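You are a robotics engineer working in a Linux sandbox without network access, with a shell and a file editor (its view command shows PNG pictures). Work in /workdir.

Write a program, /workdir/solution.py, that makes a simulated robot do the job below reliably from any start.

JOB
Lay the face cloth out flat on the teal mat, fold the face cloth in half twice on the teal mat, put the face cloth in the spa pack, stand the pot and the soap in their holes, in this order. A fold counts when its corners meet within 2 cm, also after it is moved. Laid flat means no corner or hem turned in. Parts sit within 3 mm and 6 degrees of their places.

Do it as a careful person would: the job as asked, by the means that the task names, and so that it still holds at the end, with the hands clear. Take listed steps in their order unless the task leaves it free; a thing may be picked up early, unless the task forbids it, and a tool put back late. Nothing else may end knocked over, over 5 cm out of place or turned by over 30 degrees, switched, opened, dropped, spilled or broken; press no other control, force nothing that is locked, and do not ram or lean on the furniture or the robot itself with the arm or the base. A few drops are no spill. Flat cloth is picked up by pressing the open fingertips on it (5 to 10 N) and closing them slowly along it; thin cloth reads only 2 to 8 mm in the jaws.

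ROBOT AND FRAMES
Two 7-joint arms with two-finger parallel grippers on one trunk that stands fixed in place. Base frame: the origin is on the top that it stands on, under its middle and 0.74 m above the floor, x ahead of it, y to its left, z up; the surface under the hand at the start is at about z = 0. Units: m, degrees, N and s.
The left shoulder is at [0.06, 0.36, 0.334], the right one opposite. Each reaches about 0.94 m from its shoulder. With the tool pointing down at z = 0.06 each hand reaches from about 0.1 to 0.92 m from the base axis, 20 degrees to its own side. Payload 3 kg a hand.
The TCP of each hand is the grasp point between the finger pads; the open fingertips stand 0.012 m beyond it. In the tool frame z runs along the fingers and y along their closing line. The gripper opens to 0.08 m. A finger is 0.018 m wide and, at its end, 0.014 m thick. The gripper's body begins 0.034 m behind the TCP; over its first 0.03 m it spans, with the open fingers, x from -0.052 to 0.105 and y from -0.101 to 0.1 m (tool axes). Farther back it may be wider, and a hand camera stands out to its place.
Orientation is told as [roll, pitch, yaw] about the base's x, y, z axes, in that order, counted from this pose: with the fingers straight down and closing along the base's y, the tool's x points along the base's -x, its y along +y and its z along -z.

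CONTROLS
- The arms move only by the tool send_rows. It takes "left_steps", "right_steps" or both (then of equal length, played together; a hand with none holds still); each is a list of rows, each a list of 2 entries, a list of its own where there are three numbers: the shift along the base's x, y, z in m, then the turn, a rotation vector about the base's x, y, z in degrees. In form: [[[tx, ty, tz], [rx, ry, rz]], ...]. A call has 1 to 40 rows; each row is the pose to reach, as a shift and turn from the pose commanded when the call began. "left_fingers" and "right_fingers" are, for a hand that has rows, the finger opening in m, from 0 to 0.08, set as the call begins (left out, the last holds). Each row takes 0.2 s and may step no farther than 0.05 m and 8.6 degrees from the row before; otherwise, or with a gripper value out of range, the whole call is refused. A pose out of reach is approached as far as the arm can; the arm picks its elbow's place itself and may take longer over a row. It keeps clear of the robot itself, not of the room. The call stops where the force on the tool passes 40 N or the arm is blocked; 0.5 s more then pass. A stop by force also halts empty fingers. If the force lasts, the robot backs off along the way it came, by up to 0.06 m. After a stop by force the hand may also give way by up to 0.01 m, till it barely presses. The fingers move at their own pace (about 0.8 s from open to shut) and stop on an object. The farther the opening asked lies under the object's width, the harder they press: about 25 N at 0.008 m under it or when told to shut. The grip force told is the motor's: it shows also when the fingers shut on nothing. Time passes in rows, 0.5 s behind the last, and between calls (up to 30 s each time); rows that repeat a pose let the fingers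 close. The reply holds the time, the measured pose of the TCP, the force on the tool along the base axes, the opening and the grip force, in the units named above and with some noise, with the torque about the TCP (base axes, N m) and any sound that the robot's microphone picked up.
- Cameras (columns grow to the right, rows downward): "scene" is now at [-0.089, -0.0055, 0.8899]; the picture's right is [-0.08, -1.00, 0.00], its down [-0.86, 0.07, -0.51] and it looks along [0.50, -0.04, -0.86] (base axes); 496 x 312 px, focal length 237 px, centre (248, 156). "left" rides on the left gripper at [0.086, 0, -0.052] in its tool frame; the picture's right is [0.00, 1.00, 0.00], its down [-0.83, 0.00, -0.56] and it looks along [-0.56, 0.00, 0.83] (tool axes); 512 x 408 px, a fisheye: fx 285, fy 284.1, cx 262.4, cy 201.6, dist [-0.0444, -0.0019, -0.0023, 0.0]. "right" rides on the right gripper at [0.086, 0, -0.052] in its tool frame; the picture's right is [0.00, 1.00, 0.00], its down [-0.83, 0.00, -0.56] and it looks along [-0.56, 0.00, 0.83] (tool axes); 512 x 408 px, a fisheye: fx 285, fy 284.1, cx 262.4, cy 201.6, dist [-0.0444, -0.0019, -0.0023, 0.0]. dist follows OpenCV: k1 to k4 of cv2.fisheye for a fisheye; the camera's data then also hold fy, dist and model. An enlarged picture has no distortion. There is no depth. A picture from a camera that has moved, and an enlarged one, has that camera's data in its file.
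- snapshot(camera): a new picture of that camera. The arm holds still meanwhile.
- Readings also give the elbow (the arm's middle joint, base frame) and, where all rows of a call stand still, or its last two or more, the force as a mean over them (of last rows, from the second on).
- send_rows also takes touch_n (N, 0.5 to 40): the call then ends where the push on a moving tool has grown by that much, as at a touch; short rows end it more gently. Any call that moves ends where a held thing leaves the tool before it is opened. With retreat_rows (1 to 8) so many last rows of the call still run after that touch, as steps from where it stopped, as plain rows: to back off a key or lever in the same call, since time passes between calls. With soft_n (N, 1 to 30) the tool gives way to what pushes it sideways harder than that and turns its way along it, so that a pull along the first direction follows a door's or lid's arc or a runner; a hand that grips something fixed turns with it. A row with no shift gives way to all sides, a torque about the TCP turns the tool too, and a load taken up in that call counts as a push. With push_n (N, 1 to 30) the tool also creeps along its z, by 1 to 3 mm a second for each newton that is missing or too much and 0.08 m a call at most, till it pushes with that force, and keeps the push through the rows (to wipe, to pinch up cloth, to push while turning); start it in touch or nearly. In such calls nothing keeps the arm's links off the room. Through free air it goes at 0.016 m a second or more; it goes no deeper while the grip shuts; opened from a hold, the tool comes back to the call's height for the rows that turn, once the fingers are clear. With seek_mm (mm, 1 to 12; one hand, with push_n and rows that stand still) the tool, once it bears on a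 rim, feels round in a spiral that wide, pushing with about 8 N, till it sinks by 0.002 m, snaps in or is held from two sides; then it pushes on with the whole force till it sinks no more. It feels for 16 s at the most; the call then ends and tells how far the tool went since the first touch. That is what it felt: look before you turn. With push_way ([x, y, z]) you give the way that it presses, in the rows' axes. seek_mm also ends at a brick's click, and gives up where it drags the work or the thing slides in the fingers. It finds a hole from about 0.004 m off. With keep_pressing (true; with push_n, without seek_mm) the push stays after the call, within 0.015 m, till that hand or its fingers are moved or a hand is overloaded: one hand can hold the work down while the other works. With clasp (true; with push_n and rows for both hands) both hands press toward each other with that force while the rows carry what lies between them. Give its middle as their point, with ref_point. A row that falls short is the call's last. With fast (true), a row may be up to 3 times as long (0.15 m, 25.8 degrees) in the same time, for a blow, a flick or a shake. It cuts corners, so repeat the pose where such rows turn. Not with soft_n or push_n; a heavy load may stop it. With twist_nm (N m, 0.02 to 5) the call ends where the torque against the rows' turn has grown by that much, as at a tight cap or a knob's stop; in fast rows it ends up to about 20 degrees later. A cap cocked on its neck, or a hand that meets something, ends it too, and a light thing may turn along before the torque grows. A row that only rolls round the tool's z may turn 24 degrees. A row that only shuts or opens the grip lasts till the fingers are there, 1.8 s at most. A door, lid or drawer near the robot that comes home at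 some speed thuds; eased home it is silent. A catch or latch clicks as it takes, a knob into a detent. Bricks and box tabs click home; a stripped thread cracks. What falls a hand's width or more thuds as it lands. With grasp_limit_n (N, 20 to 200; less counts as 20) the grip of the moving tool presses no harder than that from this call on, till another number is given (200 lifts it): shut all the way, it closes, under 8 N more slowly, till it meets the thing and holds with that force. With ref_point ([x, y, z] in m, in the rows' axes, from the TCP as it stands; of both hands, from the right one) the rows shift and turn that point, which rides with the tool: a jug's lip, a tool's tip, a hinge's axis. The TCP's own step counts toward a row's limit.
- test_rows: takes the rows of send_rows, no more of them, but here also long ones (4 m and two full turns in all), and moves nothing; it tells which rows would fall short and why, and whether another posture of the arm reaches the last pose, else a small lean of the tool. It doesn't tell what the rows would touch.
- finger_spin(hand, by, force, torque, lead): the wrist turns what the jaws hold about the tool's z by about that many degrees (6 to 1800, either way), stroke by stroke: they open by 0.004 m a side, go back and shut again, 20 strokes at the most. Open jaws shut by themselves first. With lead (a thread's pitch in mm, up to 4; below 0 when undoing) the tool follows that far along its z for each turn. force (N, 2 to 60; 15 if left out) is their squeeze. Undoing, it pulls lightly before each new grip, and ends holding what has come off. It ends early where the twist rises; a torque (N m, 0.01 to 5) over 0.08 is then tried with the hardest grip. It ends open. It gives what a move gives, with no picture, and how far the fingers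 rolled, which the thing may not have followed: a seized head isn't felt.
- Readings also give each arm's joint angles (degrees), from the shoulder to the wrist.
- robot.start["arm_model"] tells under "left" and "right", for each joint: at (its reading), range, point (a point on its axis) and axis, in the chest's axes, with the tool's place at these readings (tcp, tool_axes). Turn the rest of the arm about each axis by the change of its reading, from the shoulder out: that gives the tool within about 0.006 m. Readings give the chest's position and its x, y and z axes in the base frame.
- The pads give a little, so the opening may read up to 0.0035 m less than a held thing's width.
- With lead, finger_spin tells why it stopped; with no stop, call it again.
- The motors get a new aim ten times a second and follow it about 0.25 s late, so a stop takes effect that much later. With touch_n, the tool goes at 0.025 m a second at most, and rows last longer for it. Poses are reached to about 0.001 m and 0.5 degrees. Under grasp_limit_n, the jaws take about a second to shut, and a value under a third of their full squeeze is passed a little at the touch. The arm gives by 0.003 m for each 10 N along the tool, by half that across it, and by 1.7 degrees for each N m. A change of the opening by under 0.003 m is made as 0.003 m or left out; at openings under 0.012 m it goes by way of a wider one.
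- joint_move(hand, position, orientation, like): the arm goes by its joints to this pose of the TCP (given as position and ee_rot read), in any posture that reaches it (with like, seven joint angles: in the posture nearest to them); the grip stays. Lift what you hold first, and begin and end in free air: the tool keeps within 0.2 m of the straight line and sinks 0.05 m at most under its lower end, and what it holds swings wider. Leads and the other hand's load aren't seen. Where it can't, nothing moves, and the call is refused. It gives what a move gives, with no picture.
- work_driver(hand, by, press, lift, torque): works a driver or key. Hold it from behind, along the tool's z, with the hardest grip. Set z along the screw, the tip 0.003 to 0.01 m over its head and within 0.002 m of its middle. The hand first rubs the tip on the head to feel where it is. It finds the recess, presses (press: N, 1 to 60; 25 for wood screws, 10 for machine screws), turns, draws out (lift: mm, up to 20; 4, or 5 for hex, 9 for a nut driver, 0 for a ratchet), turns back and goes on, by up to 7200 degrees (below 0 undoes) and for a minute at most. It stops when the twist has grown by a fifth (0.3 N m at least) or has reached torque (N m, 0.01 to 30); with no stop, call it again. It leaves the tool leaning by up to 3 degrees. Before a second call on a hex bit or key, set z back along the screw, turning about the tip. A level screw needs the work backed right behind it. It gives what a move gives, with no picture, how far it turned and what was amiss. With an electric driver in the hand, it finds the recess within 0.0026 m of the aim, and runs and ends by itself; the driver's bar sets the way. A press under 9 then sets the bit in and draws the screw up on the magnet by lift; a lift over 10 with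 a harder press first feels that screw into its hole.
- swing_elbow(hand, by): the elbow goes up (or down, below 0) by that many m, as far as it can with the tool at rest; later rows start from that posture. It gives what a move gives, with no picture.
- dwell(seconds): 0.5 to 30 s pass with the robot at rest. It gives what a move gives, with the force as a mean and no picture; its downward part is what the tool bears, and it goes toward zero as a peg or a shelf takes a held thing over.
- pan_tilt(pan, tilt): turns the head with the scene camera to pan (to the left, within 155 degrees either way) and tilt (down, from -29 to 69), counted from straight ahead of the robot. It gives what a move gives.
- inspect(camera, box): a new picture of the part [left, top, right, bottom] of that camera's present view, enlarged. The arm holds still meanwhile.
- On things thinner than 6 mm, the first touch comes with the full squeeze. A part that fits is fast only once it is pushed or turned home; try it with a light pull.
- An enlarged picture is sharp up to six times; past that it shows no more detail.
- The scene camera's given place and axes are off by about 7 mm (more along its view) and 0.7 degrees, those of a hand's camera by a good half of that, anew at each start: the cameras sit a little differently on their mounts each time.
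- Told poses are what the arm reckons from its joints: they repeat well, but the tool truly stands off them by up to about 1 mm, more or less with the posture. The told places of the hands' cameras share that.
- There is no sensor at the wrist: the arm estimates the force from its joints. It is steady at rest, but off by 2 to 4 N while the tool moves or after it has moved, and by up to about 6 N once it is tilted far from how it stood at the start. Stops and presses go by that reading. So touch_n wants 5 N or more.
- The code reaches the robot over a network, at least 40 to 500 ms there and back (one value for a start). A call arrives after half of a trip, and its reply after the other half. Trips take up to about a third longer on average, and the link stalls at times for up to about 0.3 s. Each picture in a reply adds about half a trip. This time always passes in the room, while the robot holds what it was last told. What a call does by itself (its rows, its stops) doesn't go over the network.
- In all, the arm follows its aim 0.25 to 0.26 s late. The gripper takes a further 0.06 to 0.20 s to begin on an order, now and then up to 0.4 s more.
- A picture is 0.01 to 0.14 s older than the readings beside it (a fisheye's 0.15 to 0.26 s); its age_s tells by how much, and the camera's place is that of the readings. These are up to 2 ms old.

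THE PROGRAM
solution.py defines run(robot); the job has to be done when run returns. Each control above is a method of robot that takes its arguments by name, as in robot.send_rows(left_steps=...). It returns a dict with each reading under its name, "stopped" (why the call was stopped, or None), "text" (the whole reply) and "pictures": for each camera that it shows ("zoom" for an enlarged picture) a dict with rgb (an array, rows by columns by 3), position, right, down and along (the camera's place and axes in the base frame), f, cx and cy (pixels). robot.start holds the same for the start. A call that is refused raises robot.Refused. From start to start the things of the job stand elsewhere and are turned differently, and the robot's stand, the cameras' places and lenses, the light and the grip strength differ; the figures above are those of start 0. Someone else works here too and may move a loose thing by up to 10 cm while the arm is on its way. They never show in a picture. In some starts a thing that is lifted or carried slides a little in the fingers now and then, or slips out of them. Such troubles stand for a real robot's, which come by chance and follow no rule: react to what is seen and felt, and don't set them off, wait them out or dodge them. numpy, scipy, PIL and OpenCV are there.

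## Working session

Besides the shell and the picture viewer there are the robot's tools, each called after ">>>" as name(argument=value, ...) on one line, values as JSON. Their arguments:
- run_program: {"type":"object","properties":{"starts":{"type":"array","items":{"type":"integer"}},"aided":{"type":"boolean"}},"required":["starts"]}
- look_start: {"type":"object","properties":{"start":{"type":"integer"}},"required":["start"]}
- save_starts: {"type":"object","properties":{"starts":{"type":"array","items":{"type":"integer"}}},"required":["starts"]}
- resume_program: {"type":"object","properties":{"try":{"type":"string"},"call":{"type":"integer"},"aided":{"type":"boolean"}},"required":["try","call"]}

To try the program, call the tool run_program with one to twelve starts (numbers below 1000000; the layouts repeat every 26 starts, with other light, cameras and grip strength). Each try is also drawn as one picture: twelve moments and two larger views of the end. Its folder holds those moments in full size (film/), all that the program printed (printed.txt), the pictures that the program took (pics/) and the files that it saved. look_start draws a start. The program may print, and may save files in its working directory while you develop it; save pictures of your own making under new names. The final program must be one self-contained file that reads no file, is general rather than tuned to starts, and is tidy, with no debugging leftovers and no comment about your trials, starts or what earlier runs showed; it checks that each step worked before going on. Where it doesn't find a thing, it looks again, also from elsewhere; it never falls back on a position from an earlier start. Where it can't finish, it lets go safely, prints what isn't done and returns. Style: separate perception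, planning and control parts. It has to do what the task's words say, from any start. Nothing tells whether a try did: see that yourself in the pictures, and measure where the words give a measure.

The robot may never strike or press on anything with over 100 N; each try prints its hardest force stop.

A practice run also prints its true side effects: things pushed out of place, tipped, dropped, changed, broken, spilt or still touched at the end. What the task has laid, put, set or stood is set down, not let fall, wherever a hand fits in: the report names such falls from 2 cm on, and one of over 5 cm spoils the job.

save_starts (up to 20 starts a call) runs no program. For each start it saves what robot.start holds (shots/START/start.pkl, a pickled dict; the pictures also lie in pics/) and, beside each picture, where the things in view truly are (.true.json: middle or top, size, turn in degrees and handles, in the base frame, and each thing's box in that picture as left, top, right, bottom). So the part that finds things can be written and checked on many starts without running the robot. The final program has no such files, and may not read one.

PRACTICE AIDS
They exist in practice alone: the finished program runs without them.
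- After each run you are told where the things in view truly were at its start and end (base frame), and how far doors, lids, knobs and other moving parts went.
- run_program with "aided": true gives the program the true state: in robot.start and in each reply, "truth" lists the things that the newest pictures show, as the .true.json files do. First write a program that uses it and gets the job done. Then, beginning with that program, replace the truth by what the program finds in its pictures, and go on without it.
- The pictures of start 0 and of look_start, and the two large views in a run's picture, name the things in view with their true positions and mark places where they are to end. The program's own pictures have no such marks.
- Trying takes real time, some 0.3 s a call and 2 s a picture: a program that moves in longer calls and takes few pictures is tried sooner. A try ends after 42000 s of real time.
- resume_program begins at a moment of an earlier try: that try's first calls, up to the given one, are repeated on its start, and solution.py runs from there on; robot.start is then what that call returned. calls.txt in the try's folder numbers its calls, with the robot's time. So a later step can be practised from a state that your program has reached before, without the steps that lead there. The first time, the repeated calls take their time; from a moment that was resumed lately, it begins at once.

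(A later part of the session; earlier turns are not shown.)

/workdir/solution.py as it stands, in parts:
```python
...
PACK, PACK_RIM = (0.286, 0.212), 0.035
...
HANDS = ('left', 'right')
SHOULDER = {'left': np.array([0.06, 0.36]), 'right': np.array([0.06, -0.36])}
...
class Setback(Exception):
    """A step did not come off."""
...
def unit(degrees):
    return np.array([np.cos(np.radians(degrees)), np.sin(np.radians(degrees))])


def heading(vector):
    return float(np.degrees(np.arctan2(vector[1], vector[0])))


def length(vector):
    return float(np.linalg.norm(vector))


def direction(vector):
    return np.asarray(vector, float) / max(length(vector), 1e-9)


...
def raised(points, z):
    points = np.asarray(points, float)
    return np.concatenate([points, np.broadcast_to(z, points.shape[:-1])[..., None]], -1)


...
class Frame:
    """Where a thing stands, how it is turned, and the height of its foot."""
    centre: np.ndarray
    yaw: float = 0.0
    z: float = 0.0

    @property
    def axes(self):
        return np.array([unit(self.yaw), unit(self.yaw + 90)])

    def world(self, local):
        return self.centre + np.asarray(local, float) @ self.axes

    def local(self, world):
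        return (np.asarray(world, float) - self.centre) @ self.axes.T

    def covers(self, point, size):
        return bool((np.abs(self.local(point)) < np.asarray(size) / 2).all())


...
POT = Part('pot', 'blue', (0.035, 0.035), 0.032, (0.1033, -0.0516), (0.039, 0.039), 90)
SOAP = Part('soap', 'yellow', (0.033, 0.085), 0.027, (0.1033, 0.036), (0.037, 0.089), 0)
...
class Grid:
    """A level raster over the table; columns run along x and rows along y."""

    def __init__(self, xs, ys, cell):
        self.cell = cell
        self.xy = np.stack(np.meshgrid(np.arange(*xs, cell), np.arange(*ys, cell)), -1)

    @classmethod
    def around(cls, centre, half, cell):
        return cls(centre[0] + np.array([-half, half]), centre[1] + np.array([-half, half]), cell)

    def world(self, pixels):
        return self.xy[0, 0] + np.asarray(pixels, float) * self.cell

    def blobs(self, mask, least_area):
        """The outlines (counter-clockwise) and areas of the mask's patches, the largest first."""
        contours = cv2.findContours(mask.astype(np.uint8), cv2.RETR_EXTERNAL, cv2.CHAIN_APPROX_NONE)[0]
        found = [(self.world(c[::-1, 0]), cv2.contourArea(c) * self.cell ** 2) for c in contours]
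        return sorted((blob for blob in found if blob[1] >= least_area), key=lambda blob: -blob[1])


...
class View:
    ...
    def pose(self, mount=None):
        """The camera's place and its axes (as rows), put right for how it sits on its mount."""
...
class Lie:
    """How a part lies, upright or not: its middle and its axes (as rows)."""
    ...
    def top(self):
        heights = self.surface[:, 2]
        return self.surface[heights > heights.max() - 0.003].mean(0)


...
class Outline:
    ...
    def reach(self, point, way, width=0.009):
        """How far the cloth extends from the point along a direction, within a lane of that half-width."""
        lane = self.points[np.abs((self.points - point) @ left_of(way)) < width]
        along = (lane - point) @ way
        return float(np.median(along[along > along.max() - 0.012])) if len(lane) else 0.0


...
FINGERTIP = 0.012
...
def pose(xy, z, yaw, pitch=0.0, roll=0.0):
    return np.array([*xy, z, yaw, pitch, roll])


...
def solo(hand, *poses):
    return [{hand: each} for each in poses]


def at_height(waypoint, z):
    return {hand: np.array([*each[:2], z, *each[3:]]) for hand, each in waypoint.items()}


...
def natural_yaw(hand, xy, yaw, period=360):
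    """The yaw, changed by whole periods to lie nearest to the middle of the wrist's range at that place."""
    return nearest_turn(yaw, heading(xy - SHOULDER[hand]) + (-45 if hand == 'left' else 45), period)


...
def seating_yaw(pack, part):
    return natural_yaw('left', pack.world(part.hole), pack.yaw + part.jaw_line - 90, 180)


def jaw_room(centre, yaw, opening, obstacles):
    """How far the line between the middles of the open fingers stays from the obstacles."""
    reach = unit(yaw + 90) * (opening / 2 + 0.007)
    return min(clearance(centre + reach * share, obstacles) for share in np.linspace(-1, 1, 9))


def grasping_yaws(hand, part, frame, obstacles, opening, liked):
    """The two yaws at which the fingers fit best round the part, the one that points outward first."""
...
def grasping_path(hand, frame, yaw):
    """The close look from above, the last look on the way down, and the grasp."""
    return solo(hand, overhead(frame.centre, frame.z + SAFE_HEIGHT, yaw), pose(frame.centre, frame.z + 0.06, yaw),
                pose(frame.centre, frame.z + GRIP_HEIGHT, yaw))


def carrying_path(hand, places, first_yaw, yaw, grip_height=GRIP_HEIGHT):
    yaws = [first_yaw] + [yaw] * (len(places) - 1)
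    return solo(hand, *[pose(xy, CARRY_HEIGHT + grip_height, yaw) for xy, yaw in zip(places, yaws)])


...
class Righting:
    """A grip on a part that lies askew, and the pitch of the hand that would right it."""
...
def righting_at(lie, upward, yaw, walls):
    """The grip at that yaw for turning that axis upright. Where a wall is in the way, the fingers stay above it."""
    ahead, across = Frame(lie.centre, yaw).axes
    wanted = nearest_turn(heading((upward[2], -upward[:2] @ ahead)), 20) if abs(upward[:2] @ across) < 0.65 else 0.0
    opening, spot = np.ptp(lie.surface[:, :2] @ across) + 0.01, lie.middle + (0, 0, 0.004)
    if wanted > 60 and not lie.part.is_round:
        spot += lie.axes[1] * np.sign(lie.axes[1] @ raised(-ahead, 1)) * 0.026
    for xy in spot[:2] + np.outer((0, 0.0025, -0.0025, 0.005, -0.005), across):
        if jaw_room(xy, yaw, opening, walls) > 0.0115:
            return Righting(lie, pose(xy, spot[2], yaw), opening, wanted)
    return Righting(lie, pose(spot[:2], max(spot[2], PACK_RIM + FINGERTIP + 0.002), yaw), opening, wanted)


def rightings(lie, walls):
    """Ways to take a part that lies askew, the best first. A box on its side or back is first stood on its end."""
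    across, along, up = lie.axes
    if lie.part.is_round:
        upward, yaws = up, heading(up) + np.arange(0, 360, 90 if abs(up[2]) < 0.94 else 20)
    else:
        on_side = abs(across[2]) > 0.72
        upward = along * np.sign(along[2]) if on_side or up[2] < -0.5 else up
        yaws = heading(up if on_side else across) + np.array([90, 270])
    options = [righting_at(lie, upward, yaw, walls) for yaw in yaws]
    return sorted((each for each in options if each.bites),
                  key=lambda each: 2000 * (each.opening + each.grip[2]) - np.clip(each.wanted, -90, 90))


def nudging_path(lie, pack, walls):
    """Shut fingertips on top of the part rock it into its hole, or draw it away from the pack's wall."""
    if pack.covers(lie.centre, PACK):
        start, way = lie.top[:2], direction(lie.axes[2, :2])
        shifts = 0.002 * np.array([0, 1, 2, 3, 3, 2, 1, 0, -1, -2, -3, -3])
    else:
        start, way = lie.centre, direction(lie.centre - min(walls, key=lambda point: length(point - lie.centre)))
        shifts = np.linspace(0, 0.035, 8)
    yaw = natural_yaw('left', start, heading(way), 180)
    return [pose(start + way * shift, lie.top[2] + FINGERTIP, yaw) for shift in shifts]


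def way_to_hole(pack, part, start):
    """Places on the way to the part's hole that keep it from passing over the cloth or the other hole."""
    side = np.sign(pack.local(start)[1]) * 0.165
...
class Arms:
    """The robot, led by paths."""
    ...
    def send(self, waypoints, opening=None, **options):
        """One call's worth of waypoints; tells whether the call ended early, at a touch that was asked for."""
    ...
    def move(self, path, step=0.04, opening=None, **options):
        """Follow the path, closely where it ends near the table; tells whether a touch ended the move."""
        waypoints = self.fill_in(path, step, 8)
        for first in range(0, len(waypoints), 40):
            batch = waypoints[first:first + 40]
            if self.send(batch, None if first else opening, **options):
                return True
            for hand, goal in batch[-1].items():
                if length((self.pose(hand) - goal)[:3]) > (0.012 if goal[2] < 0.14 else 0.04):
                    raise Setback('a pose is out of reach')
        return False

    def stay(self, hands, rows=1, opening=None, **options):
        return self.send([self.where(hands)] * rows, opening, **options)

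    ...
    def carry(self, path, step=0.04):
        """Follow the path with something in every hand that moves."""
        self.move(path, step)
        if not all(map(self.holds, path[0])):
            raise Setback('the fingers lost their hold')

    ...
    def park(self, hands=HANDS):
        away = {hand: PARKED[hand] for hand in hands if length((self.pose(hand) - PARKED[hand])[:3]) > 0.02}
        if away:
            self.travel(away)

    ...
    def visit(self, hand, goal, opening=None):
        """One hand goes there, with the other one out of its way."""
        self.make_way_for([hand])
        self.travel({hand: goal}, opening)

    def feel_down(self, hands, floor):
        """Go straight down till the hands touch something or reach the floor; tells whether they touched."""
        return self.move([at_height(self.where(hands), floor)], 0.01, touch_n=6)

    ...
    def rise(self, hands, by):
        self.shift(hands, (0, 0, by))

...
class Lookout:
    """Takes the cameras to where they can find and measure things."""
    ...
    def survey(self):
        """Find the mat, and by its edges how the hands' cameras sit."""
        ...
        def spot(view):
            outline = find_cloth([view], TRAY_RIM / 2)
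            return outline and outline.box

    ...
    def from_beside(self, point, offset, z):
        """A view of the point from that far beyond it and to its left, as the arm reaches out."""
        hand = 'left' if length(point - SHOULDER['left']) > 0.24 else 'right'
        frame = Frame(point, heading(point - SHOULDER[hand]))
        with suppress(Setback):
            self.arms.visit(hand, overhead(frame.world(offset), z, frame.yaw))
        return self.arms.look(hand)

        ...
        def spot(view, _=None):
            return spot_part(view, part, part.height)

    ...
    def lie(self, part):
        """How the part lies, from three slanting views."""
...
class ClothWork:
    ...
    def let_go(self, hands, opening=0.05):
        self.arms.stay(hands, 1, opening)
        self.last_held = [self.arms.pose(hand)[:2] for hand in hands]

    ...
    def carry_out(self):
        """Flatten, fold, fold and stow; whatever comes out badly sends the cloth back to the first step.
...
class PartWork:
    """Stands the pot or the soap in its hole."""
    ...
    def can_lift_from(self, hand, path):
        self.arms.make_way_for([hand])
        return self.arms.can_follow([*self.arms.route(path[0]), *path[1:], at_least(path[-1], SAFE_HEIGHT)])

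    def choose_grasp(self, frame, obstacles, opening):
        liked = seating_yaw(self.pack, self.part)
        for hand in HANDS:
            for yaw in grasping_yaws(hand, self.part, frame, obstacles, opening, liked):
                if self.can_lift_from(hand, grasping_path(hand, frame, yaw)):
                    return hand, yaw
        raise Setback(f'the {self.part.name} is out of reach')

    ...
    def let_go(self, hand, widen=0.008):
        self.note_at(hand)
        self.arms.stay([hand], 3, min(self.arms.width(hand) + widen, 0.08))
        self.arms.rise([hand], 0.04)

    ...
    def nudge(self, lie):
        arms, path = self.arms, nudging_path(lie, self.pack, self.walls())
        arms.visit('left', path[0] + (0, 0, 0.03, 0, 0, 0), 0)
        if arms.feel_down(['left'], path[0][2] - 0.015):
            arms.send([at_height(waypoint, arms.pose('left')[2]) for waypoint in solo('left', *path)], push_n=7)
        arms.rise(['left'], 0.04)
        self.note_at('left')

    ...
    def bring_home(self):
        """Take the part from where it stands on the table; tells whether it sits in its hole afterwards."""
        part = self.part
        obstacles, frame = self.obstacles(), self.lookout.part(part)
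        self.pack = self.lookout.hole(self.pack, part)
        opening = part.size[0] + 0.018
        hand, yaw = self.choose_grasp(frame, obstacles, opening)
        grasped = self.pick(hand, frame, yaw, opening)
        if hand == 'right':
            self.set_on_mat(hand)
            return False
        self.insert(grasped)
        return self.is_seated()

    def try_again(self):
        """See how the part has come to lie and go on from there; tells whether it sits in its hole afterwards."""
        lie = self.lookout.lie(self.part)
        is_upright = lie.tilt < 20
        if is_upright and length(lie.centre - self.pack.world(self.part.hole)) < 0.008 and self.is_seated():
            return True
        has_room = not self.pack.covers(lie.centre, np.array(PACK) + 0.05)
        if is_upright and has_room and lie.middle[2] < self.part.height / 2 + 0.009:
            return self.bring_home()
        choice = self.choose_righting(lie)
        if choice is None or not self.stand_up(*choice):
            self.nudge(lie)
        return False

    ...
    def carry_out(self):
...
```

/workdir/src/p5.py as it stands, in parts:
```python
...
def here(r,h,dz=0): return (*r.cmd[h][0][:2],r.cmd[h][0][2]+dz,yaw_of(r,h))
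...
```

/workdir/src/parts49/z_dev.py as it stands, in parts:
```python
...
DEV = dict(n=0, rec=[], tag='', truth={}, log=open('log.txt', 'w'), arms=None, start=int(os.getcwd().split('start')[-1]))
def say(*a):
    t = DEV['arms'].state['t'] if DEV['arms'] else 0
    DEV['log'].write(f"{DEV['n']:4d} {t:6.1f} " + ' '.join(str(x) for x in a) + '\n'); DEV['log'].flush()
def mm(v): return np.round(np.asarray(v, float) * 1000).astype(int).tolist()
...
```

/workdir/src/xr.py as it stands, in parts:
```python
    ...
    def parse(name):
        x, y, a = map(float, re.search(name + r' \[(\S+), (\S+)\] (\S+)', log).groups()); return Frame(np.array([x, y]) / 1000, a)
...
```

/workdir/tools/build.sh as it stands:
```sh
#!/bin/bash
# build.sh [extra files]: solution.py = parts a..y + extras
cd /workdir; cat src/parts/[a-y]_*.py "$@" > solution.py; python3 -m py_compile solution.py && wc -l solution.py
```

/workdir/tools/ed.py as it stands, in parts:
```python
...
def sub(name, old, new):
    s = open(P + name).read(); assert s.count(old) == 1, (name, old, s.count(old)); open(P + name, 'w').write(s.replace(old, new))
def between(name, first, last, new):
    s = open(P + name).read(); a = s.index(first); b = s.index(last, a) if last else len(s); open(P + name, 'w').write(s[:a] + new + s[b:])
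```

```bash
cd /workdir; PYTHONPATH=tools python3 - <<'E'
from ed import *
sub('d_plan', '''    for xy in spot[:2] + np.outer((0, 0.0025, -0.0025, 0.005, -0.005), across):
        if jaw_room(xy, yaw, opening, walls) > 0.0115:
            return Righting(lie, pose(xy, spot[2], yaw), opening, wanted)
    return Righting(lie, pose(spot[:2], max(spot[2], PACK_RIM + FINGERTIP + 0.002), yaw), opening, wanted)
''', '''    over_rim = PACK_RIM + FINGERTIP + 0.002
    for shift, lowest in ((0, 0), (1, 0), (-1, 0), (2, 0), (-2, 0), (0, over_rim), (3, 0), (-3, 0)):
        xy = spot[:2] + across * shift * 0.0025
        righting = Righting(lie, pose(xy, max(spot[2], lowest), yaw), opening, wanted)
        if (lowest or jaw_room(xy, yaw, opening, walls) > 0.0115) and righting.bites:
            return righting
    return None
''')
sub('d_plan', '''    options = [righting_at(lie, upward, yaw, walls) for yaw in yaws]
    return sorted((each for each in options if each.bites),
                  key=lambda each''', '''    return sorted(filter(None, (righting_at(lie, upward, yaw, walls) for yaw in yaws)),
                  key=lambda each''')
between('d_plan', 'def nudging_path', 'for shift in shifts]\n', '''def nudging_path(lie, pack, walls):
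    """Shut fingertips on top of the part rock it into its hole, or draw it away from the robot or the pack's wall."""
    start, pitch, away = lie.centre, 0, lie.centre - SHOULDER['left']
    if pack.covers(start, PACK):
        start, way = lie.top[:2], direction(lie.axes[2, :2])
        shifts = 0.002 * np.array([0, 1, 2, 3, 3, 2, 1, 0, -1, -2, -3, -3])
    elif length(away) < 0.28:
        way, pitch, shifts = direction(away), 30, np.arange(0, 0.31 - length(away), 0.005)
    else:
        way = direction(start - min(walls, key=lambda point: length(point - start)))
        shifts = np.linspace(0, 0.035, 8)
    yaw = natural_yaw('left', start, heading(way), 180)
    return [pose(start + way * shift, lie.top[2] + FINGERTIP, yaw, pitch) for shift in shifts]
''')
sub('b_see', '''    @property
    def centre(self):
        return self.middle[:2]
''', '''    @classmethod
    def upright(cls, part, frame):
        return cls(part, raised(frame.centre, frame.z + part.height / 2), np.vstack([raised(frame.axes, 0), (0, 0, 1)]))

    @property
    def centre(self):
        return self.middle[:2]
''')
between('f_job', '    def choose_grasp', "is out of reach')\n", '''    def choose_grasp(self, frame, obstacles, opening):
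        """A hand and its yaw for the upright part, if any is in reach."""
        liked = seating_yaw(self.pack, self.part)
        return next(((hand, yaw) for hand in HANDS
                     for yaw in grasping_yaws(hand, self.part, frame, obstacles, opening, liked)
                     if self.can_lift_from(hand, grasping_path(hand, frame, yaw))), None)
''')
sub('f_job', '''        hand, yaw = self.choose_grasp(frame, obstacles, opening)
        grasped =''', '''        choice = self.choose_grasp(frame, obstacles, opening)
        if choice is None:
            self.nudge(Lie.upright(part, frame))
            return False
        hand, yaw = choice
        grasped =''')
sub('f_job', 'np.array(PACK) + 0.05)', 'np.array(PACK) + 0.10)')
sub('f_job', '''            arms.send([at_height(waypoint, arms.pose('left')[2]) for waypoint in solo('left', *path)], push_n=7)
''', '''            level = [at_height(waypoint, arms.pose('left')[2]) for waypoint in solo('left', *path)]
            arms.send(level, push_n=7, push_way=[0, 0, -1])
''')
sub('e_arms', '''        hand = 'left' if length(point - SHOULDER['left']) > 0.24 else 'right'
        frame = Frame(point, heading(point - SHOULDER[hand]))
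        with suppress''', '''        frames = {hand: Frame(point, heading(point - SHOULDER[hand])) for hand in HANDS}
        hand = 'left' if length(frames['left'].world(offset) - SHOULDER['left']) > 0.19 else 'right'
        frame = frames[hand]
        with suppress''')
E
cat > src/x50.py <<'E'


# ---- experiment 50: a part dragged close to the left shoulder, or dropped askew, then recovered ----
NEAR = [(SOAP, 0.17, 0), (SOAP, 0.18, 25), (SOAP, 0.195, -15), (SOAP, 0.20, 12), (SOAP, 0.215, 20), (SOAP, 0.23, 5), (SOAP, 0.175, 12), (POT, 0.22, -10)]
SOAP_AT = {8: (0.108, 0.036), 9: (0.166, 0.036), 10: (0.109, 0.036), 11: (0.0985, 0.036)}
def _run(robot):
    arms = Arms(robot); lookout = Lookout(arms); lookout.survey(); k = DEV['start'] % 13
    if k < 8:
        part, r, bearing = NEAR[k]
        work = PartWork(arms, lookout, part); work.TRIES = 6
        frame = lookout.part(part); goal = SHOULDER['left'] + unit(bearing) * r
        path = [pose(frame.centre + (goal - frame.centre) * s, part.height + FINGERTIP, heading(frame.centre - SHOULDER['left']), 30) for s in np.linspace(0, 1, 24)]
        arms.visit('left', path[0] + (0, 0, 0.03, 0, 0, 0), 0); arms.feel_down(['left'], path[0][2] - 0.015)
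        arms.send([at_height(w, arms.pose('left')[2]) for w in solo('left', *path)], push_n=7, push_way=[0, 0, -1]); arms.rise(['left'], 0.04)
        say('RES dragged to', mm(goal), mm(arms.pose('left')[:3])); arms.stay(['left'], 1, 0.05); arms.park()
    else:
        part, at = SOAP, SOAP_AT[k]
        work = PartWork(arms, lookout, part); work.TRIES = 8
        def drop(grasped):
            del work.insert
            pack = work.pack; here = arms.pose('left'); places = way_to_hole(pack, part, here[:2]); places[-1] = pack.world(at)
            arms.carry(carrying_path('left', places, here[3], seating_yaw(pack, part)), 0.03)
            work.let_go('left', 0.02); say('RES dropped', part.name, at); raise Setback('dropped')
        work.insert = drop
    try: work.carry_out(); say('RES done', part.name)
    except Setback as e: say('RES FAILED', part.name, e)
    arms.park()
E
tools/build.sh src/parts/z_dev.py src/x50.py; python3 -m pyflakes solution.py | head; sed -n '/^def nudging_path/,/^def way_to_hole/p' solution.py
```

```text
2209 solution.py
def nudging_path(lie, pack, walls):
    """Shut fingertips on top of the part rock it into its hole, or draw it away from the pack's wall."""
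    if pack.covers(lie.centre, PACK):
        start, way = lie.top[:2], direction(lie.axes[2, :2])
        shifts = 0.002 * np.array([0, 1, 2, 3, 3, 2, 1, 0, -1, -2, -3, -3])
    else:
        start, way = lie.centre, direction(lie.centre - min(walls, key=lambda point: length(point - lie.centre)))
        shifts = np.linspace(0, 0.035, 8)
    yaw = natural_yaw('left', start, heading(way), 180)
    return [pose(start + way * shift, lie.top[2] + FINGERTIP, yaw) for shift in shifts]


def way_to_hole(pack, part, start):Traceback (most recent call last):
  File "<stdin>", line 2, in <module>
  File "/workdir/tools/ed.py", line 3, in sub
    s = open(P + name).read(); assert s.count(old) == 1, (name, old, s.count(old)); open(P + name, 'w').write(s.replace(old, new))
        ~~~~^^^^^^^^^^
FileNotFoundError: [Errno 2] No such file or directory: '/workdir/src/parts/d_plan'
python3.13: No module named pyflakes
```

```bash
cd /workdir; cat tools/ed.py; PYTHONPATH=tools python3 - <<'E'
from ed import *
sub('d_plan.py', '''    for xy in spot[:2] + np.outer((0, 0.0025, -0.0025, 0.005, -0.005), across):
        if jaw_room(xy, yaw, opening, walls) > 0.0115:
            return Righting(lie, pose(xy, spot[2], yaw), opening, wanted)
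    return Righting(lie, pose(spot[:2], max(spot[2], PACK_RIM + FINGERTIP + 0.002), yaw), opening, wanted)
''', '''    over_rim = PACK_RIM + FINGERTIP + 0.002
    for shift, lowest in ((0, 0), (1, 0), (-1, 0), (2, 0), (-2, 0), (0, over_rim), (3, 0), (-3, 0)):
        xy = spot[:2] + across * shift * 0.0025
        righting = Righting(lie, pose(xy, max(spot[2], lowest), yaw), opening, wanted)
        if (lowest or jaw_room(xy, yaw, opening, walls) > 0.0115) and righting.bites:
            return righting
    return None
''')
sub('d_plan.py', '''    options = [righting_at(lie, upward, yaw, walls) for yaw in yaws]
    return sorted((each for each in options if each.bites),
                  key=lambda each''', '''    return sorted(filter(None, (righting_at(lie, upward, yaw, walls) for yaw in yaws)),
                  key=lambda each''')
sub('d_plan.py', '''rock it into its hole, or draw it away from the pack's wall."""
    if pack.covers(lie.centre, PACK):
''', '''rock it into its hole, or draw it away from the robot or the pack's wall."""
    start, pitch, away = lie.centre, 0, lie.centre - SHOULDER['left']
    if pack.covers(start, PACK):
''')
sub('d_plan.py', '''    else:
        start, way = lie.centre, direction(lie.centre - min(walls, key=lambda point: length(point - lie.centre)))
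''', '''    elif length(away) < 0.28:
        way, pitch, shifts = direction(away), 30, np.arange(0, 0.31 - length(away), 0.005)
    else:
        way = direction(start - min(walls, key=lambda point: length(point - start)))
''')
sub('d_plan.py', "lie.top[2] + FINGERTIP, yaw) for shift", "lie.top[2] + FINGERTIP, yaw, pitch) for shift")
sub('b_see.py', '''    @property
    def centre(self):
        return self.middle[:2]
''', '''    @classmethod
    def upright(cls, part, frame):
        return cls(part, raised(frame.centre, frame.z + part.height / 2), np.vstack([raised(frame.axes, 0), (0, 0, 1)]))

    @property
    def centre(self):
        return self.middle[:2]
''')
sub('f_job.py', '''        liked = seating_yaw(self.pack, self.part)
        for hand in HANDS:
            for yaw in grasping_yaws(hand, self.part, frame, obstacles, opening, liked):
                if self.can_lift_from(hand, grasping_path(hand, frame, yaw)):
                    return hand, yaw
        raise Setback(f'the {self.part.name} is out of reach')
''', '''        """A hand and its yaw for the upright part, if any is in reach."""
        liked = seating_yaw(self.pack, self.part)
        return next(((hand, yaw) for hand in HANDS
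                     for yaw in grasping_yaws(hand, self.part, frame, obstacles, opening, liked)
                     if self.can_lift_from(hand, grasping_path(hand, frame, yaw))), None)
''')
sub('f_job.py', '''        hand, yaw = self.choose_grasp(frame, obstacles, opening)
        grasped =''', '''        choice = self.choose_grasp(frame, obstacles, opening)
        if choice is None:
            self.nudge(Lie.upright(part, frame))
            return False
        hand, yaw = choice
        grasped =''')
sub('f_job.py', 'np.array(PACK) + 0.05)', 'np.array(PACK) + 0.10)')
sub('f_job.py', '''            arms.send([at_height(waypoint, arms.pose('left')[2]) for waypoint in solo('left', *path)], push_n=7)
''', '''            level = [at_height(waypoint, arms.pose('left')[2]) for waypoint in solo('left', *path)]
            arms.send(level, push_n=7, push_way=[0, 0, -1])
''')
sub('e_arms.py', '''        hand = 'left' if length(point - SHOULDER['left']) > 0.24 else 'right'
        frame = Frame(point, heading(point - SHOULDER[hand]))
        with suppress''', '''        frames = {hand: Frame(point, heading(point - SHOULDER[hand])) for hand in HANDS}
        hand = 'left' if length(frames['left'].world(offset) - SHOULDER['left']) > 0.19 else 'right'
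        frame = frames[hand]
        with suppress''')
E
tools/build.sh src/parts/z_dev.py src/x50.py; sed -n '/^def nudging_path/,/^def way_to_hole/p' solution.py; python3 -c "
import ast;ast.parse(open('solution.py').read())"; diff -r src/parts49 src/parts | grep -c '^[<>]'
```

```text
P = '/workdir/src/parts/'
def sub(name, old, new):
    s = open(P + name).read(); assert s.count(old) == 1, (name, old, s.count(old)); open(P + name, 'w').write(s.replace(old, new))
def between(name, first, last, new):
    s = open(P + name).read(); a = s.index(first); b = s.index(last, a) if last else len(s); open(P + name, 'w').write(s[:a] + new + s[b:])
2223 solution.py
def nudging_path(lie, pack, walls):
    """Shut fingertips on top of the part rock it into its hole, or draw it away from the robot or the pack's wall."""
    start, pitch, away = lie.centre, 0, lie.centre - SHOULDER['left']
    if pack.covers(start, PACK):
        start, way = lie.top[:2], direction(lie.axes[2, :2])
        shifts = 0.002 * np.array([0, 1, 2, 3, 3, 2, 1, 0, -1, -2, -3, -3])
    elif length(away) < 0.28:
        way, pitch, shifts = direction(away), 30, np.arange(0, 0.31 - length(away), 0.005)
    else:
        way = direction(start - min(walls, key=lambda point: length(point - start)))
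        shifts = np.linspace(0, 0.035, 8)
    yaw = natural_yaw('left', start, heading(way), 180)
    return [pose(start + way * shift, lie.top[2] + FINGERTIP, yaw, pitch) for shift in shifts]


def way_to_hole(pack, part, start):
54
```

>>> run_program(starts=[234,235,236,237,264,239,240,241,242,243,270,245], aided=true)

```text
start 234: the program ran to its end; ended at 380 s after 191 calls; force stops 0; side effects: none; picture: runs/050_start234/film.png
truly, at the start (base frame, m): face cloth middle [0.298, -0.378, 0.018], its own corners [[0.174, -0.421, 0.016], [0.349, -0.494, 0.007], [0.415, -0.358, 0.007], [0.242, -0.256, 0.011]], 40% lying open; teal mat top [0.5, -0.11, 0.0], turned 90.0 degrees; spa pack top [0.576, 0.206, 0.004], turned 85.0 degrees; spa pack middle [0.579, 0.244, 0.018], turned 85.0 degrees; night cream pot middle [0.403, 0.186, 0.016], turned 102.0 degrees; boxed soap middle [0.375, 0.302, 0.014], turned 14.0 degrees
truly, at the end (base frame, m): face cloth middle [0.298, -0.378, 0.018], its own corners [[0.174, -0.421, 0.016], [0.349, -0.494, 0.007], [0.415, -0.358, 0.007], [0.242, -0.256, 0.011]], 40% lying open; teal mat top [0.5, -0.11, 0.0], turned 90.0 degrees; spa pack top [0.576, 0.206, 0.004], turned 85.0 degrees; spa pack middle [0.58, 0.244, 0.018], turned 85.0 degrees; night cream pot middle [0.403, 0.186, 0.016], turned 102.0 degrees; boxed soap middle [0.553, 0.35, 0.022], turned -95.0 degrees; face cloth tray middle [0.3, -0.377, 0.02], turned 67.0 degrees

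start 235: the program crashed; ended at 40 s after 25 calls; force stops 0; side effects: none; picture: runs/050_start235/film.png
truly, at the start (base frame, m): face cloth middle [0.292, -0.282, 0.018], its own corners [[0.208, -0.384, 0.016], [0.396, -0.355, 0.007], [0.381, -0.204, 0.007], [0.181, -0.207, 0.011]], 40% lying open; teal mat top [0.5, -0.01, 0.0], turned 90.0 degrees; spa pack top [0.567, 0.307, 0.004], turned 90.0 degrees; spa pack middle [0.567, 0.345, 0.018], turned 90.0 degrees; night cream pot middle [0.375, 0.287, 0.016], turned 88.0 degrees; boxed soap middle [0.387, 0.362, 0.014], turned 117.0 degrees
truly, at the end (base frame, m): face cloth middle [0.292, -0.282, 0.018], its own corners [[0.208, -0.384, 0.016], [0.396, -0.355, 0.007], [0.381, -0.204, 0.007], [0.181, -0.207, 0.011]], 40% lying open; teal mat top [0.5, -0.01, 0.0], turned 90.0 degrees; spa pack top [0.567, 0.307, 0.004], turned 90.0 degrees; spa pack middle [0.567, 0.345, 0.018], turned 90.0 degrees; night cream pot middle [0.375, 0.287, 0.016], turned 88.0 degrees; boxed soap middle [0.224, 0.435, 0.014], turned 117.0 degrees; face cloth tray middle [0.292, -0.28, 0.02], turned 99.0 degrees
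Traceback (most recent call last):
  File "solution.py", line 2185, in run
    try: _run(robot)
         ~~~~^^^^^^^
  File "solution.py", line 2210, in _run
    arms.send([at_height(w, arms.pose('left')[2]) for w in solo('left', *path)], push_n=7, push_way=[0, 0, -1]); arms.rise(['left'], 0.04)
                                                                                                                 ~~~~~~~~~^^^^^^^^^^^^^^^^
  File "solution.py", line 1313, in rise
    self.shift(hands, (0, 0, by))
    ~~~~~~~~~~^^^^^^^^^^^^^^^^^^^
  File "solution.py", line 1310, in shift
    self.move([{hand: each + (*by, 0, 0, 0) for hand, each in self.where(hands).items()}], step, opening)
    ~~~~~~~~~^^^^^^^^^^^^^^^^^^^^^^^^^^^^^^^^^^^^^^^^^^^^^^^^^^^^^^^^^^^^^^^^^^^^^^^^^^^^^^^^^^^^^^^^^^^^
  File "solution.py", line 1259, in move
    raise Setback('a pose is out of reach')
<run_path>.Setback: a pose is out of reach

start 236: the program ran to its end; ended at 136 s after 99 calls; force stops 1, the hardest at 40 N; side effects: none; picture: runs/050_start236/film.png
truly, at the start (base frame, m): face cloth middle [0.415, -0.277, 0.018], its own corners [[0.288, -0.312, 0.016], [0.457, -0.396, 0.007], [0.533, -0.265, 0.007], [0.367, -0.152, 0.011]], 40% lying open; teal mat top [0.5, -0.06, 0.0], turned 90.0 degrees; spa pack top [0.544, 0.489, 0.004], turned -81.0 degrees; spa pack middle [0.551, 0.452, 0.018], turned -81.0 degrees; night cream pot middle [0.418, 0.243, 0.016], turned 101.0 degrees; boxed soap middle [0.347, 0.32, 0.014], turned -52.0 degrees; face cloth tray middle [0.416, -0.276, 0.02], turned 64.0 degrees
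truly, at the end (base frame, m): face cloth middle [0.415, -0.277, 0.018], its own corners [[0.288, -0.312, 0.016], [0.457, -0.396, 0.007], [0.533, -0.265, 0.007], [0.367, -0.152, 0.011]], 40% lying open; teal mat top [0.5, -0.06, 0.0], turned 90.0 degrees; spa pack top [0.545, 0.489, 0.004], turned -81.0 degrees; spa pack middle [0.551, 0.452, 0.018], turned -81.0 degrees; night cream pot middle [0.418, 0.243, 0.016], turned 101.0 degrees; boxed soap middle [0.602, 0.356, 0.022], turned -81.0 degrees; face cloth tray middle [0.416, -0.276, 0.02], turned 64.0 degrees

start 237: the program ran to its end; ended at 144 s after 103 calls; force stops 0; side effects: none; picture: runs/050_start237/film.png
truly, at the start (base frame, m): face cloth middle [0.413, -0.247, 0.018], its own corners [[0.392, -0.378, 0.016], [0.54, -0.259, 0.007], [0.452, -0.136, 0.007], [0.28, -0.239, 0.011]], 40% lying open; teal mat top [0.5, -0.01, 0.0], turned 90.0 degrees; spa pack top [0.577, 0.306, 0.004], turned 87.0 degrees; spa pack middle [0.579, 0.344, 0.018], turned 87.0 degrees; night cream pot middle [0.401, 0.279, 0.016], turned 80.0 degrees; boxed soap middle [0.369, 0.351, 0.014], turned 114.0 degrees; face cloth tray middle [0.413, -0.246, 0.02], turned 129.0 degrees
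truly, at the end (base frame, m): face cloth middle [0.413, -0.247, 0.018], its own corners [[0.392, -0.378, 0.016], [0.54, -0.259, 0.007], [0.452, -0.136, 0.007], [0.28, -0.239, 0.011]], 40% lying open; teal mat top [0.5, -0.01, 0.0], turned 90.0 degrees; spa pack top [0.577, 0.306, 0.004], turned 88.0 degrees; spa pack middle [0.578, 0.344, 0.018], turned 88.0 degrees; night cream pot middle [0.401, 0.279, 0.016], turned 80.0 degrees; boxed soap middle [0.548, 0.449, 0.022], turned 88.0 degrees; face cloth tray middle [0.413, -0.246, 0.02], turned 129.0 degrees

start 264: the program crashed; ended at 33 s after 24 calls; force stops 1, the hardest at 40 N; side effects: none; picture: runs/050_start264/film.png
truly, at the start (base frame, m): face cloth middle [0.322, -0.268, 0.018], its own corners [[0.191, -0.284, 0.016], [0.346, -0.393, 0.007], [0.441, -0.274, 0.007], [0.294, -0.137, 0.011]], 40% lying open; teal mat top [0.5, -0.01, 0.0], turned 90.0 degrees; spa pack top [0.575, 0.305, 0.004], turned 89.0 degrees; spa pack middle [0.576, 0.343, 0.018], turned 89.0 degrees; night cream pot middle [0.41, 0.259, 0.016], turned 104.0 degrees; boxed soap middle [0.379, 0.374, 0.014], turned -87.0 degrees; face cloth tray middle [0.324, -0.268, 0.02], turned 55.0 degrees
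truly, at the end (base frame, m): face cloth middle [0.322, -0.268, 0.018], its own corners [[0.191, -0.284, 0.016], [0.346, -0.393, 0.007], [0.441, -0.274, 0.007], [0.294, -0.137, 0.011]], 40% lying open; teal mat top [0.5, -0.01, 0.0], turned 90.0 degrees; spa pack top [0.575, 0.305, 0.004], turned 89.0 degrees; spa pack middle [0.576, 0.343, 0.018], turned 89.0 degrees; night cream pot middle [0.41, 0.259, 0.016], turned 104.0 degrees; boxed soap middle [0.36, 0.45, 0.014], turned -85.0 degrees; face cloth tray middle [0.324, -0.268, 0.02], turned 55.0 degrees
Traceback (most recent call last):
  File "solution.py", line 2185, in run
    try: _run(robot)
         ~~~~^^^^^^^
  File "solution.py", line 2210, in _run
    arms.send([at_height(w, arms.pose('left')[2]) for w in solo('left', *path)], push_n=7, push_way=[0, 0, -1]); arms.rise(['left'], 0.04)
    ~~~~~~~~~^^^^^^^^^^^^^^^^^^^^^^^^^^^^^^^^^^^^^^^^^^^^^^^^^^^^^^^^^^^^^^^^^^^^^^^^^^^^^^^^^^^^^^^^^^^^^^^^^^
  File "solution.py", line 1247, in send
    raise Setback(reason)
<run_path>.Setback: stopped in row 11 (left hand): the force on the tool passed its limit at 40 N (the readings are from after the stop); the commanded pose is now the measured one

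start 239: the program ran to its end; ended at 305 s after 179 calls; force stops 0; side effects: none; picture: runs/050_start239/film.png
truly, at the start (base frame, m): face cloth middle [0.379, -0.3, 0.018], its own corners [[0.293, -0.4, 0.016], [0.481, -0.376, 0.007], [0.471, -0.225, 0.007], [0.27, -0.223, 0.011]], 39% lying open; teal mat top [0.5, -0.01, 0.0], turned 90.0 degrees; spa pack top [0.577, 0.413, 0.004], turned -99.0 degrees; spa pack middle [0.571, 0.375, 0.018], turned -99.0 degrees; night cream pot middle [0.387, 0.277, 0.016], turned 86.0 degrees; boxed soap middle [0.338, 0.359, 0.014], turned -166.0 degrees; face cloth tray middle [0.38, -0.299, 0.02], turned 97.0 degrees
truly, at the end (base frame, m): face cloth middle [0.379, -0.3, 0.018], its own corners [[0.293, -0.4, 0.016], [0.481, -0.376, 0.007], [0.471, -0.225, 0.007], [0.27, -0.223, 0.011]], 39% lying open; teal mat top [0.5, -0.01, 0.0], turned 90.0 degrees; spa pack top [0.582, 0.417, 0.004], turned -99.0 degrees; spa pack middle [0.576, 0.38, 0.018], turned -99.0 degrees; night cream pot middle [0.387, 0.277, 0.016], turned 86.0 degrees; boxed soap middle [0.594, 0.274, 0.022], turned -99.0 degrees; face cloth tray middle [0.38, -0.299, 0.02], turned 97.0 degrees

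start 240: the program crashed; ended at 43 s after 25 calls; force stops 0; side effects: spa soap is still touched; picture: runs/050_start240/film.png
truly, at the start (base frame, m): face cloth middle [0.281, -0.318, 0.018], its own corners [[0.19, -0.414, 0.016], [0.379, -0.398, 0.007], [0.375, -0.247, 0.007], [0.175, -0.237, 0.011]], 40% lying open; teal mat top [0.5, -0.01, 0.0], turned 90.0 degrees; spa pack top [0.559, 0.308, 0.004], turned 80.0 degrees; spa pack middle [0.565, 0.345, 0.018], turned 80.0 degrees; night cream pot middle [0.371, 0.248, 0.016], turned 94.0 degrees; boxed soap middle [0.33, 0.356, 0.014], turned 54.0 degrees
truly, at the end (base frame, m): face cloth middle [0.281, -0.318, 0.018], its own corners [[0.19, -0.414, 0.016], [0.379, -0.398, 0.007], [0.375, -0.247, 0.007], [0.175, -0.237, 0.011]], 40% lying open; teal mat top [0.5, -0.01, 0.0], turned 90.0 degrees; spa pack top [0.559, 0.308, 0.004], turned 80.0 degrees; spa pack middle [0.565, 0.345, 0.018], turned 80.0 degrees; night cream pot middle [0.371, 0.248, 0.016], turned 94.0 degrees; boxed soap middle [0.233, 0.396, 0.013], turned 54.0 degrees; face cloth tray middle [0.281, -0.317, 0.02], turned 95.0 degrees
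Traceback (most recent call last):
  File "solution.py", line 2185, in run
    try: _run(robot)
         ~~~~^^^^^^^
  File "solution.py", line 2210, in _run
    arms.send([at_height(w, arms.pose('left')[2]) for w in solo('left', *path)], push_n=7, push_way=[0, 0, -1]); arms.rise(['left'], 0.04)
                                                                                                                 ~~~~~~~~~^^^^^^^^^^^^^^^^
  File "solution.py", line 1313, in rise
    self.shift(hands, (0, 0, by))
    ~~~~~~~~~~^^^^^^^^^^^^^^^^^^^
  File "solution.py", line 1310, in shift
    self.move([{hand: each + (*by, 0, 0, 0) for hand, each in self.where(hands).items()}], step, opening)
    ~~~~~~~~~^^^^^^^^^^^^^^^^^^^^^^^^^^^^^^^^^^^^^^^^^^^^^^^^^^^^^^^^^^^^^^^^^^^^^^^^^^^^^^^^^^^^^^^^^^^^
  File "solution.py", line 1259, in move
    raise Setback('a pose is out of reach')
<run_path>.Setback: a pose is out of reach

start 241: the program ran to its end; ended at 195 s after 144 calls; force stops 0; side effects: none; picture: runs/050_start241/film.png
truly, at the start (base frame, m): face cloth middle [0.47, -0.232, 0.018], its own corners [[0.422, -0.355, 0.016], [0.591, -0.27, 0.007], [0.53, -0.131, 0.007], [0.341, -0.196, 0.011]], 40% lying open; teal mat top [0.5, -0.01, 0.0], turned 90.0 degrees; spa pack top [0.579, 0.299, 0.004], turned 91.0 degrees; spa pack middle [0.578, 0.337, 0.018], turned 91.0 degrees; night cream pot middle [0.414, 0.274, 0.016], turned 92.0 degrees; boxed soap middle [0.361, 0.355, 0.014], turned 111.0 degrees; face cloth tray middle [0.47, -0.231, 0.02], turned 117.0 degrees
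truly, at the end (base frame, m): face cloth middle [0.47, -0.232, 0.018], its own corners [[0.422, -0.355, 0.016], [0.591, -0.27, 0.007], [0.53, -0.131, 0.007], [0.341, -0.196, 0.011]], 40% lying open; teal mat top [0.5, -0.01, 0.0], turned 90.0 degrees; spa pack top [0.579, 0.299, 0.004], turned 91.0 degrees; spa pack middle [0.578, 0.337, 0.018], turned 91.0 degrees; night cream pot middle [0.628, 0.441, 0.024], turned -105.0 degrees; boxed soap middle [0.372, 0.363, 0.014], turned 116.0 degrees; face cloth tray middle [0.47, -0.231, 0.02], turned 117.0 degrees

start 242: the program ran to its end; ended at 216 s after 156 calls; force stops 0; side effects: none; picture: runs/050_start242/film.png
truly, at the start (base frame, m): face cloth middle [0.409, -0.317, 0.018], its own corners [[0.302, -0.393, 0.016], [0.49, -0.415, 0.007], [0.516, -0.266, 0.007], [0.322, -0.216, 0.011]], 40% lying open; teal mat top [0.5, -0.01, 0.0], turned 90.0 degrees; spa pack top [0.564, 0.307, 0.004], turned 88.0 degrees; spa pack middle [0.565, 0.345, 0.018], turned 88.0 degrees; night cream pot middle [0.408, 0.263, 0.016], turned 96.0 degrees; boxed soap middle [0.386, 0.364, 0.014], turned -144.0 degrees; face cloth tray middle [0.41, -0.316, 0.02], turned 83.0 degrees
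truly, at the end (base frame, m): face cloth middle [0.409, -0.317, 0.018], its own corners [[0.302, -0.393, 0.016], [0.49, -0.415, 0.007], [0.516, -0.266, 0.007], [0.322, -0.216, 0.011]], 40% lying open; teal mat top [0.5, -0.01, 0.0], turned 90.0 degrees; spa pack top [0.565, 0.303, 0.004], turned 88.0 degrees; spa pack middle [0.566, 0.341, 0.018], turned 88.0 degrees; night cream pot middle [0.408, 0.263, 0.016], turned 96.0 degrees; boxed soap middle [0.534, 0.446, 0.022], turned 88.0 degrees; face cloth tray middle [0.41, -0.316, 0.02], turned 83.0 degrees

start 243: the program ran to its end; ended at 202 s after 118 calls; force stops 0; side effects: none; picture: runs/050_start243/film.png
truly, at the start (base frame, m): face cloth middle [0.339, -0.248, 0.018], its own corners [[0.259, -0.352, 0.016], [0.445, -0.317, 0.007], [0.426, -0.167, 0.007], [0.226, -0.177, 0.011]], 40% lying open; teal mat top [0.5, -0.01, 0.0], turned 90.0 degrees; spa pack top [0.577, 0.302, 0.004], turned 93.0 degrees; spa pack middle [0.575, 0.34, 0.018], turned 93.0 degrees; night cream pot middle [0.405, 0.259, 0.016], turned 93.0 degrees; boxed soap middle [0.331, 0.392, 0.014], turned -48.0 degrees; face cloth tray middle [0.34, -0.246, 0.02], turned 101.0 degrees
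truly, at the end (base frame, m): face cloth middle [0.339, -0.248, 0.018], its own corners [[0.259, -0.352, 0.016], [0.445, -0.317, 0.007], [0.426, -0.167, 0.007], [0.226, -0.177, 0.011]], 40% lying open; teal mat top [0.5, -0.01, 0.0], turned 90.0 degrees; spa pack top [0.578, 0.303, 0.004], turned 93.0 degrees; spa pack middle [0.575, 0.341, 0.018], turned 93.0 degrees; night cream pot middle [0.405, 0.259, 0.016], turned 93.0 degrees; boxed soap middle [0.535, 0.442, 0.022], turned -86.0 degrees; face cloth tray middle [0.34, -0.246, 0.02], turned 101.0 degrees

start 270: the program ran to its end; ended at 335 s after 187 calls; force stops 1, the hardest at 40 N; side effects: none; picture: runs/050_start270/film.png
truly, at the start (base frame, m): face cloth middle [0.335, -0.284, 0.018], its own corners [[0.204, -0.298, 0.016], [0.357, -0.409, 0.007], [0.453, -0.292, 0.007], [0.309, -0.153, 0.011]], 40% lying open; teal mat top [0.5, -0.01, 0.0], turned 90.0 degrees; spa pack top [0.56, 0.305, 0.004], turned 86.0 degrees; spa pack middle [0.562, 0.343, 0.018], turned 86.0 degrees; night cream pot middle [0.395, 0.258, 0.016], turned 79.0 degrees; boxed soap middle [0.355, 0.358, 0.014], turned -21.0 degrees; face cloth tray middle [0.337, -0.284, 0.02], turned 54.0 degrees
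truly, at the end (base frame, m): face cloth middle [0.335, -0.284, 0.018], its own corners [[0.204, -0.298, 0.016], [0.357, -0.409, 0.007], [0.453, -0.292, 0.007], [0.309, -0.153, 0.011]], 40% lying open; teal mat top [0.5, -0.01, 0.0], turned 90.0 degrees; spa pack top [0.56, 0.303, 0.004], turned 86.0 degrees; spa pack middle [0.563, 0.341, 0.018], turned 86.0 degrees; night cream pot middle [0.395, 0.258, 0.016], turned 79.0 degrees; boxed soap middle [0.535, 0.446, 0.022], turned 86.0 degrees; face cloth tray middle [0.337, -0.284, 0.02], turned 54.0 degrees

start 245: the program ran to its end; ended at 236 s after 163 calls; force stops 0; side effects: none; picture: runs/050_start245/film.png
truly, at the start (base frame, m): face cloth middle [0.45, -0.256, 0.018], its own corners [[0.361, -0.354, 0.016], [0.55, -0.335, 0.007], [0.544, -0.184, 0.007], [0.343, -0.176, 0.011]], 40% lying open; teal mat top [0.5, -0.01, 0.0], turned 90.0 degrees; spa pack top [0.575, 0.421, 0.004], turned -86.0 degrees; spa pack middle [0.578, 0.383, 0.018], turned -86.0 degrees; night cream pot middle [0.41, 0.286, 0.016], turned 100.0 degrees; boxed soap middle [0.384, 0.374, 0.014], turned 131.0 degrees; face cloth tray middle [0.451, -0.255, 0.02], turned 96.0 degrees
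truly, at the end (base frame, m): face cloth middle [0.45, -0.256, 0.018], its own corners [[0.361, -0.354, 0.016], [0.55, -0.335, 0.007], [0.544, -0.184, 0.007], [0.343, -0.176, 0.011]], 40% lying open; teal mat top [0.5, -0.01, 0.0], turned 90.0 degrees; spa pack top [0.576, 0.422, 0.004], turned -86.0 degrees; spa pack middle [0.579, 0.384, 0.018], turned -86.0 degrees; night cream pot middle [0.41, 0.286, 0.016], turned 100.0 degrees; boxed soap middle [0.621, 0.285, 0.022], turned 95.0 degrees; face cloth tray middle [0.451, -0.255, 0.02], turned 96.0 degrees
```

```bash
cd /workdir; for s in 264 235 240; do echo == $s; tail -22 runs/050_start$s/log.txt | grep -v -E '^ +(File|arms|self|raise|~|try)' | cut -c1-220; done; for s in 234 239 236; do echo == $s; grep -E "RES|righting|grasped|SETBACK|ERROR|DEVERR|END|unwind" runs/050_start$s/log.txt | cut -c1-200; done
```

```text
== 264
   0    0.0 >> survey
  13   11.3 mat [499.1, -9.9] -0.3 z0.0 {'name': 'teal mat', 'top': [0.5, -0.01, 0.0], 'size': [0.39, 0.39], 'yaw': 90.0}
  21   26.1 soap [377.8, 373.9] -87.5 z0.0 TRUE [379, 374] -87.0 tilt 0 foot 0.0
  24   33.2    TXT send_rows stopped in row 11 (left hand): the force on the tool passed its limit at 40 N (the readings are from after the stop); the commanded pose is now the measured one
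  24   33.2 SETBACK stopped in row 11 (left hand): the force on the tool passed its limit at 40 N (the readings are from after the stop); the commanded pose is now the measured one
  24   33.2 ERROR Traceback (most recent call last):
<run_path>.Setback: stopped in row 11 (left hand): the force on the tool passed its limit at 40 N (the readings are from after the stop); the commanded pose is now the measured one

  24   33.2 END real 29 s
== 235
  13   13.9 mat [499.3, -10.2] -0.1 z0.0 {'name': 'teal mat', 'top': [0.5, -0.01, 0.0], 'size': [0.39, 0.39], 'yaw': 90.0}
  21   29.1 soap [386.8, 361.3] -62.8 z0.0 TRUE [387, 362] 117.0 tilt 0 foot 0.0
  25   39.8    TXT send_rows left hand out of reach, approached as far as the arm can: row 1 (row 1: joint 4 at its end (1 is at the shoulder); short by 0.014 m and 0.0 degrees)
  25   39.8 SETBACK a pose is out of reach
  25   39.8 ERROR Traceback (most recent call last):
<run_path>.Setback: a pose is out of reach

  25   39.8 END real 39 s
== 240
  13   15.5 mat [499.8, -9.6] -0.1 z0.0 {'name': 'teal mat', 'top': [0.5, -0.01, 0.0], 'size': [0.39, 0.39], 'yaw': 90.0}
  21   31.9 soap [328.7, 356.2] 53.8 z0.0 TRUE [330, 356] 54.0 tilt 0 foot 0.0
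  25   43.3    TXT send_rows left hand out of reach, approached as far as the arm can: row 1 (row 1: joint 4 at its end (1 is at the shoulder); short by 0.019 m and 0.0 degrees)
  25   43.3 SETBACK a pose is out of reach
  25   43.3 ERROR Traceback (most recent call last):
<run_path>.Setback: a pose is out of reach

  25   43.3 END real 42 s
== 234
  25   41.5 RES dragged to [230, 360] [235, 359, 80]
  40   65.8 SETBACK a pose is out of reach
  40   65.8 >> unwind
  43   75.4 SETBACK a pose is out of reach
  56   96.0 SETBACK a pose is out of reach
  56   96.0 >> unwind
  66  123.0 SETBACK a pose is out of reach
  66  123.0 >> unwind
  69  133.3 SETBACK a pose is out of reach
  75  144.1 RES lie soap [236, 360, 14] tilt 3 lean 39 TRUE ([236, 359, 14], 0, [0.0, 0.027])
  77  159.0 SETBACK a pose is out of reach
  77  159.0 >> unwind
  80  169.4 SETBACK a pose is out of reach
  83  172.1 SETBACK a pose is out of reach
  83  172.1 >> unwind
  86  182.1 SETBACK a pose is out of reach
  99  202.5 SETBACK a pose is out of reach
  99  202.5 >> unwind
 109  223.8 SETBACK a pose is out of reach
 109  223.8 >> unwind
 112  233.7 SETBACK a pose is out of reach
 118  243.7 RES lie soap [236, 360, 17] tilt 6 lean 55 TRUE ([236, 359, 14], 0, [0.0, 0.027])
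 120  258.3 SETBACK a pose is out of reach
 120  258.3 >> unwind
 123  268.9 SETBACK a pose is out of reach
 126  271.4 SETBACK a pose is out of reach
 126  271.4 >> unwind
 129  281.9 SETBACK a pose is out of reach
 144  311.1 RES nudged
 156  325.4 RES lie soap [362, 361, 15] tilt 6 lean 19 TRUE ([362, 360, 14], 0, [0.0, 0.027])
 175  353.9 grasped [361, 360, 28] w32.7
 190  376.5 RES seated soap True TRUE [553, 350] -95.0 tilt 0 foot 0.008 [ 0.  -0.9]
 190  376.5 RES done soap
 191  379.8 END real 317 s
== 239
  25   43.4 RES dragged to [289, 380] [289, 380, 80]
  53   85.2 RES nudged
  65  101.2 RES lie soap [367, 388, 14] tilt 4 lean 14 TRUE ([367, 387, 14], 0, [0.0, 0.027])
  83  134.2 grasped [368, 387, 27] w32.7
 100  175.3 RES seated soap False TRUE [591, 269] -99.0 tilt 10 foot 0.008 [ 0.9 -3.3]
 112  189.5 RES lie soap [592, 271, 34] tilt 15 lean -20 TRUE ([592, 269, 29], 10, [0.008, 0.049])
 118  204.2 RES seated soap False TRUE [592, 269] -99.0 tilt 10 foot 0.008 [ 0.7 -2.3]
 120  204.2 righting left [592, 274, 38] yaw 349 open 44.7 wanted -15 pitch 0
 123  210.9 grasped [592, 273, 38] w33.3
 141  239.5 RES lie soap [420, 72, 16] tilt 6 lean -126 TRUE ([421, 71, 14], 0, [0.0, 0.027])
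 159  271.2 grasped [421, 71, 27] w32.7
 178  301.8 RES seated soap True TRUE [594, 274] -99.0 tilt 0 foot 0.008 [-1.4 -1.6]
 178  301.8 RES done soap
 179  304.9 END real 288 s
== 236
  25   39.0 RES dragged to [248, 310] [248, 309, 79]
  53   74.7 RES nudged
  65   87.4 RES lie soap [357, 280, 14] tilt 8 lean -1 TRUE ([356, 279, 14], 0, [0.0, 0.027])
  83  113.5 grasped [355, 280, 27] w32.6
  98  133.2 RES seated soap True TRUE [602, 356] -81.0 tilt 0 foot 0.008 [-0.5 -0.6]
  98  133.2 RES done soap
  99  135.8 END real 132 s
```

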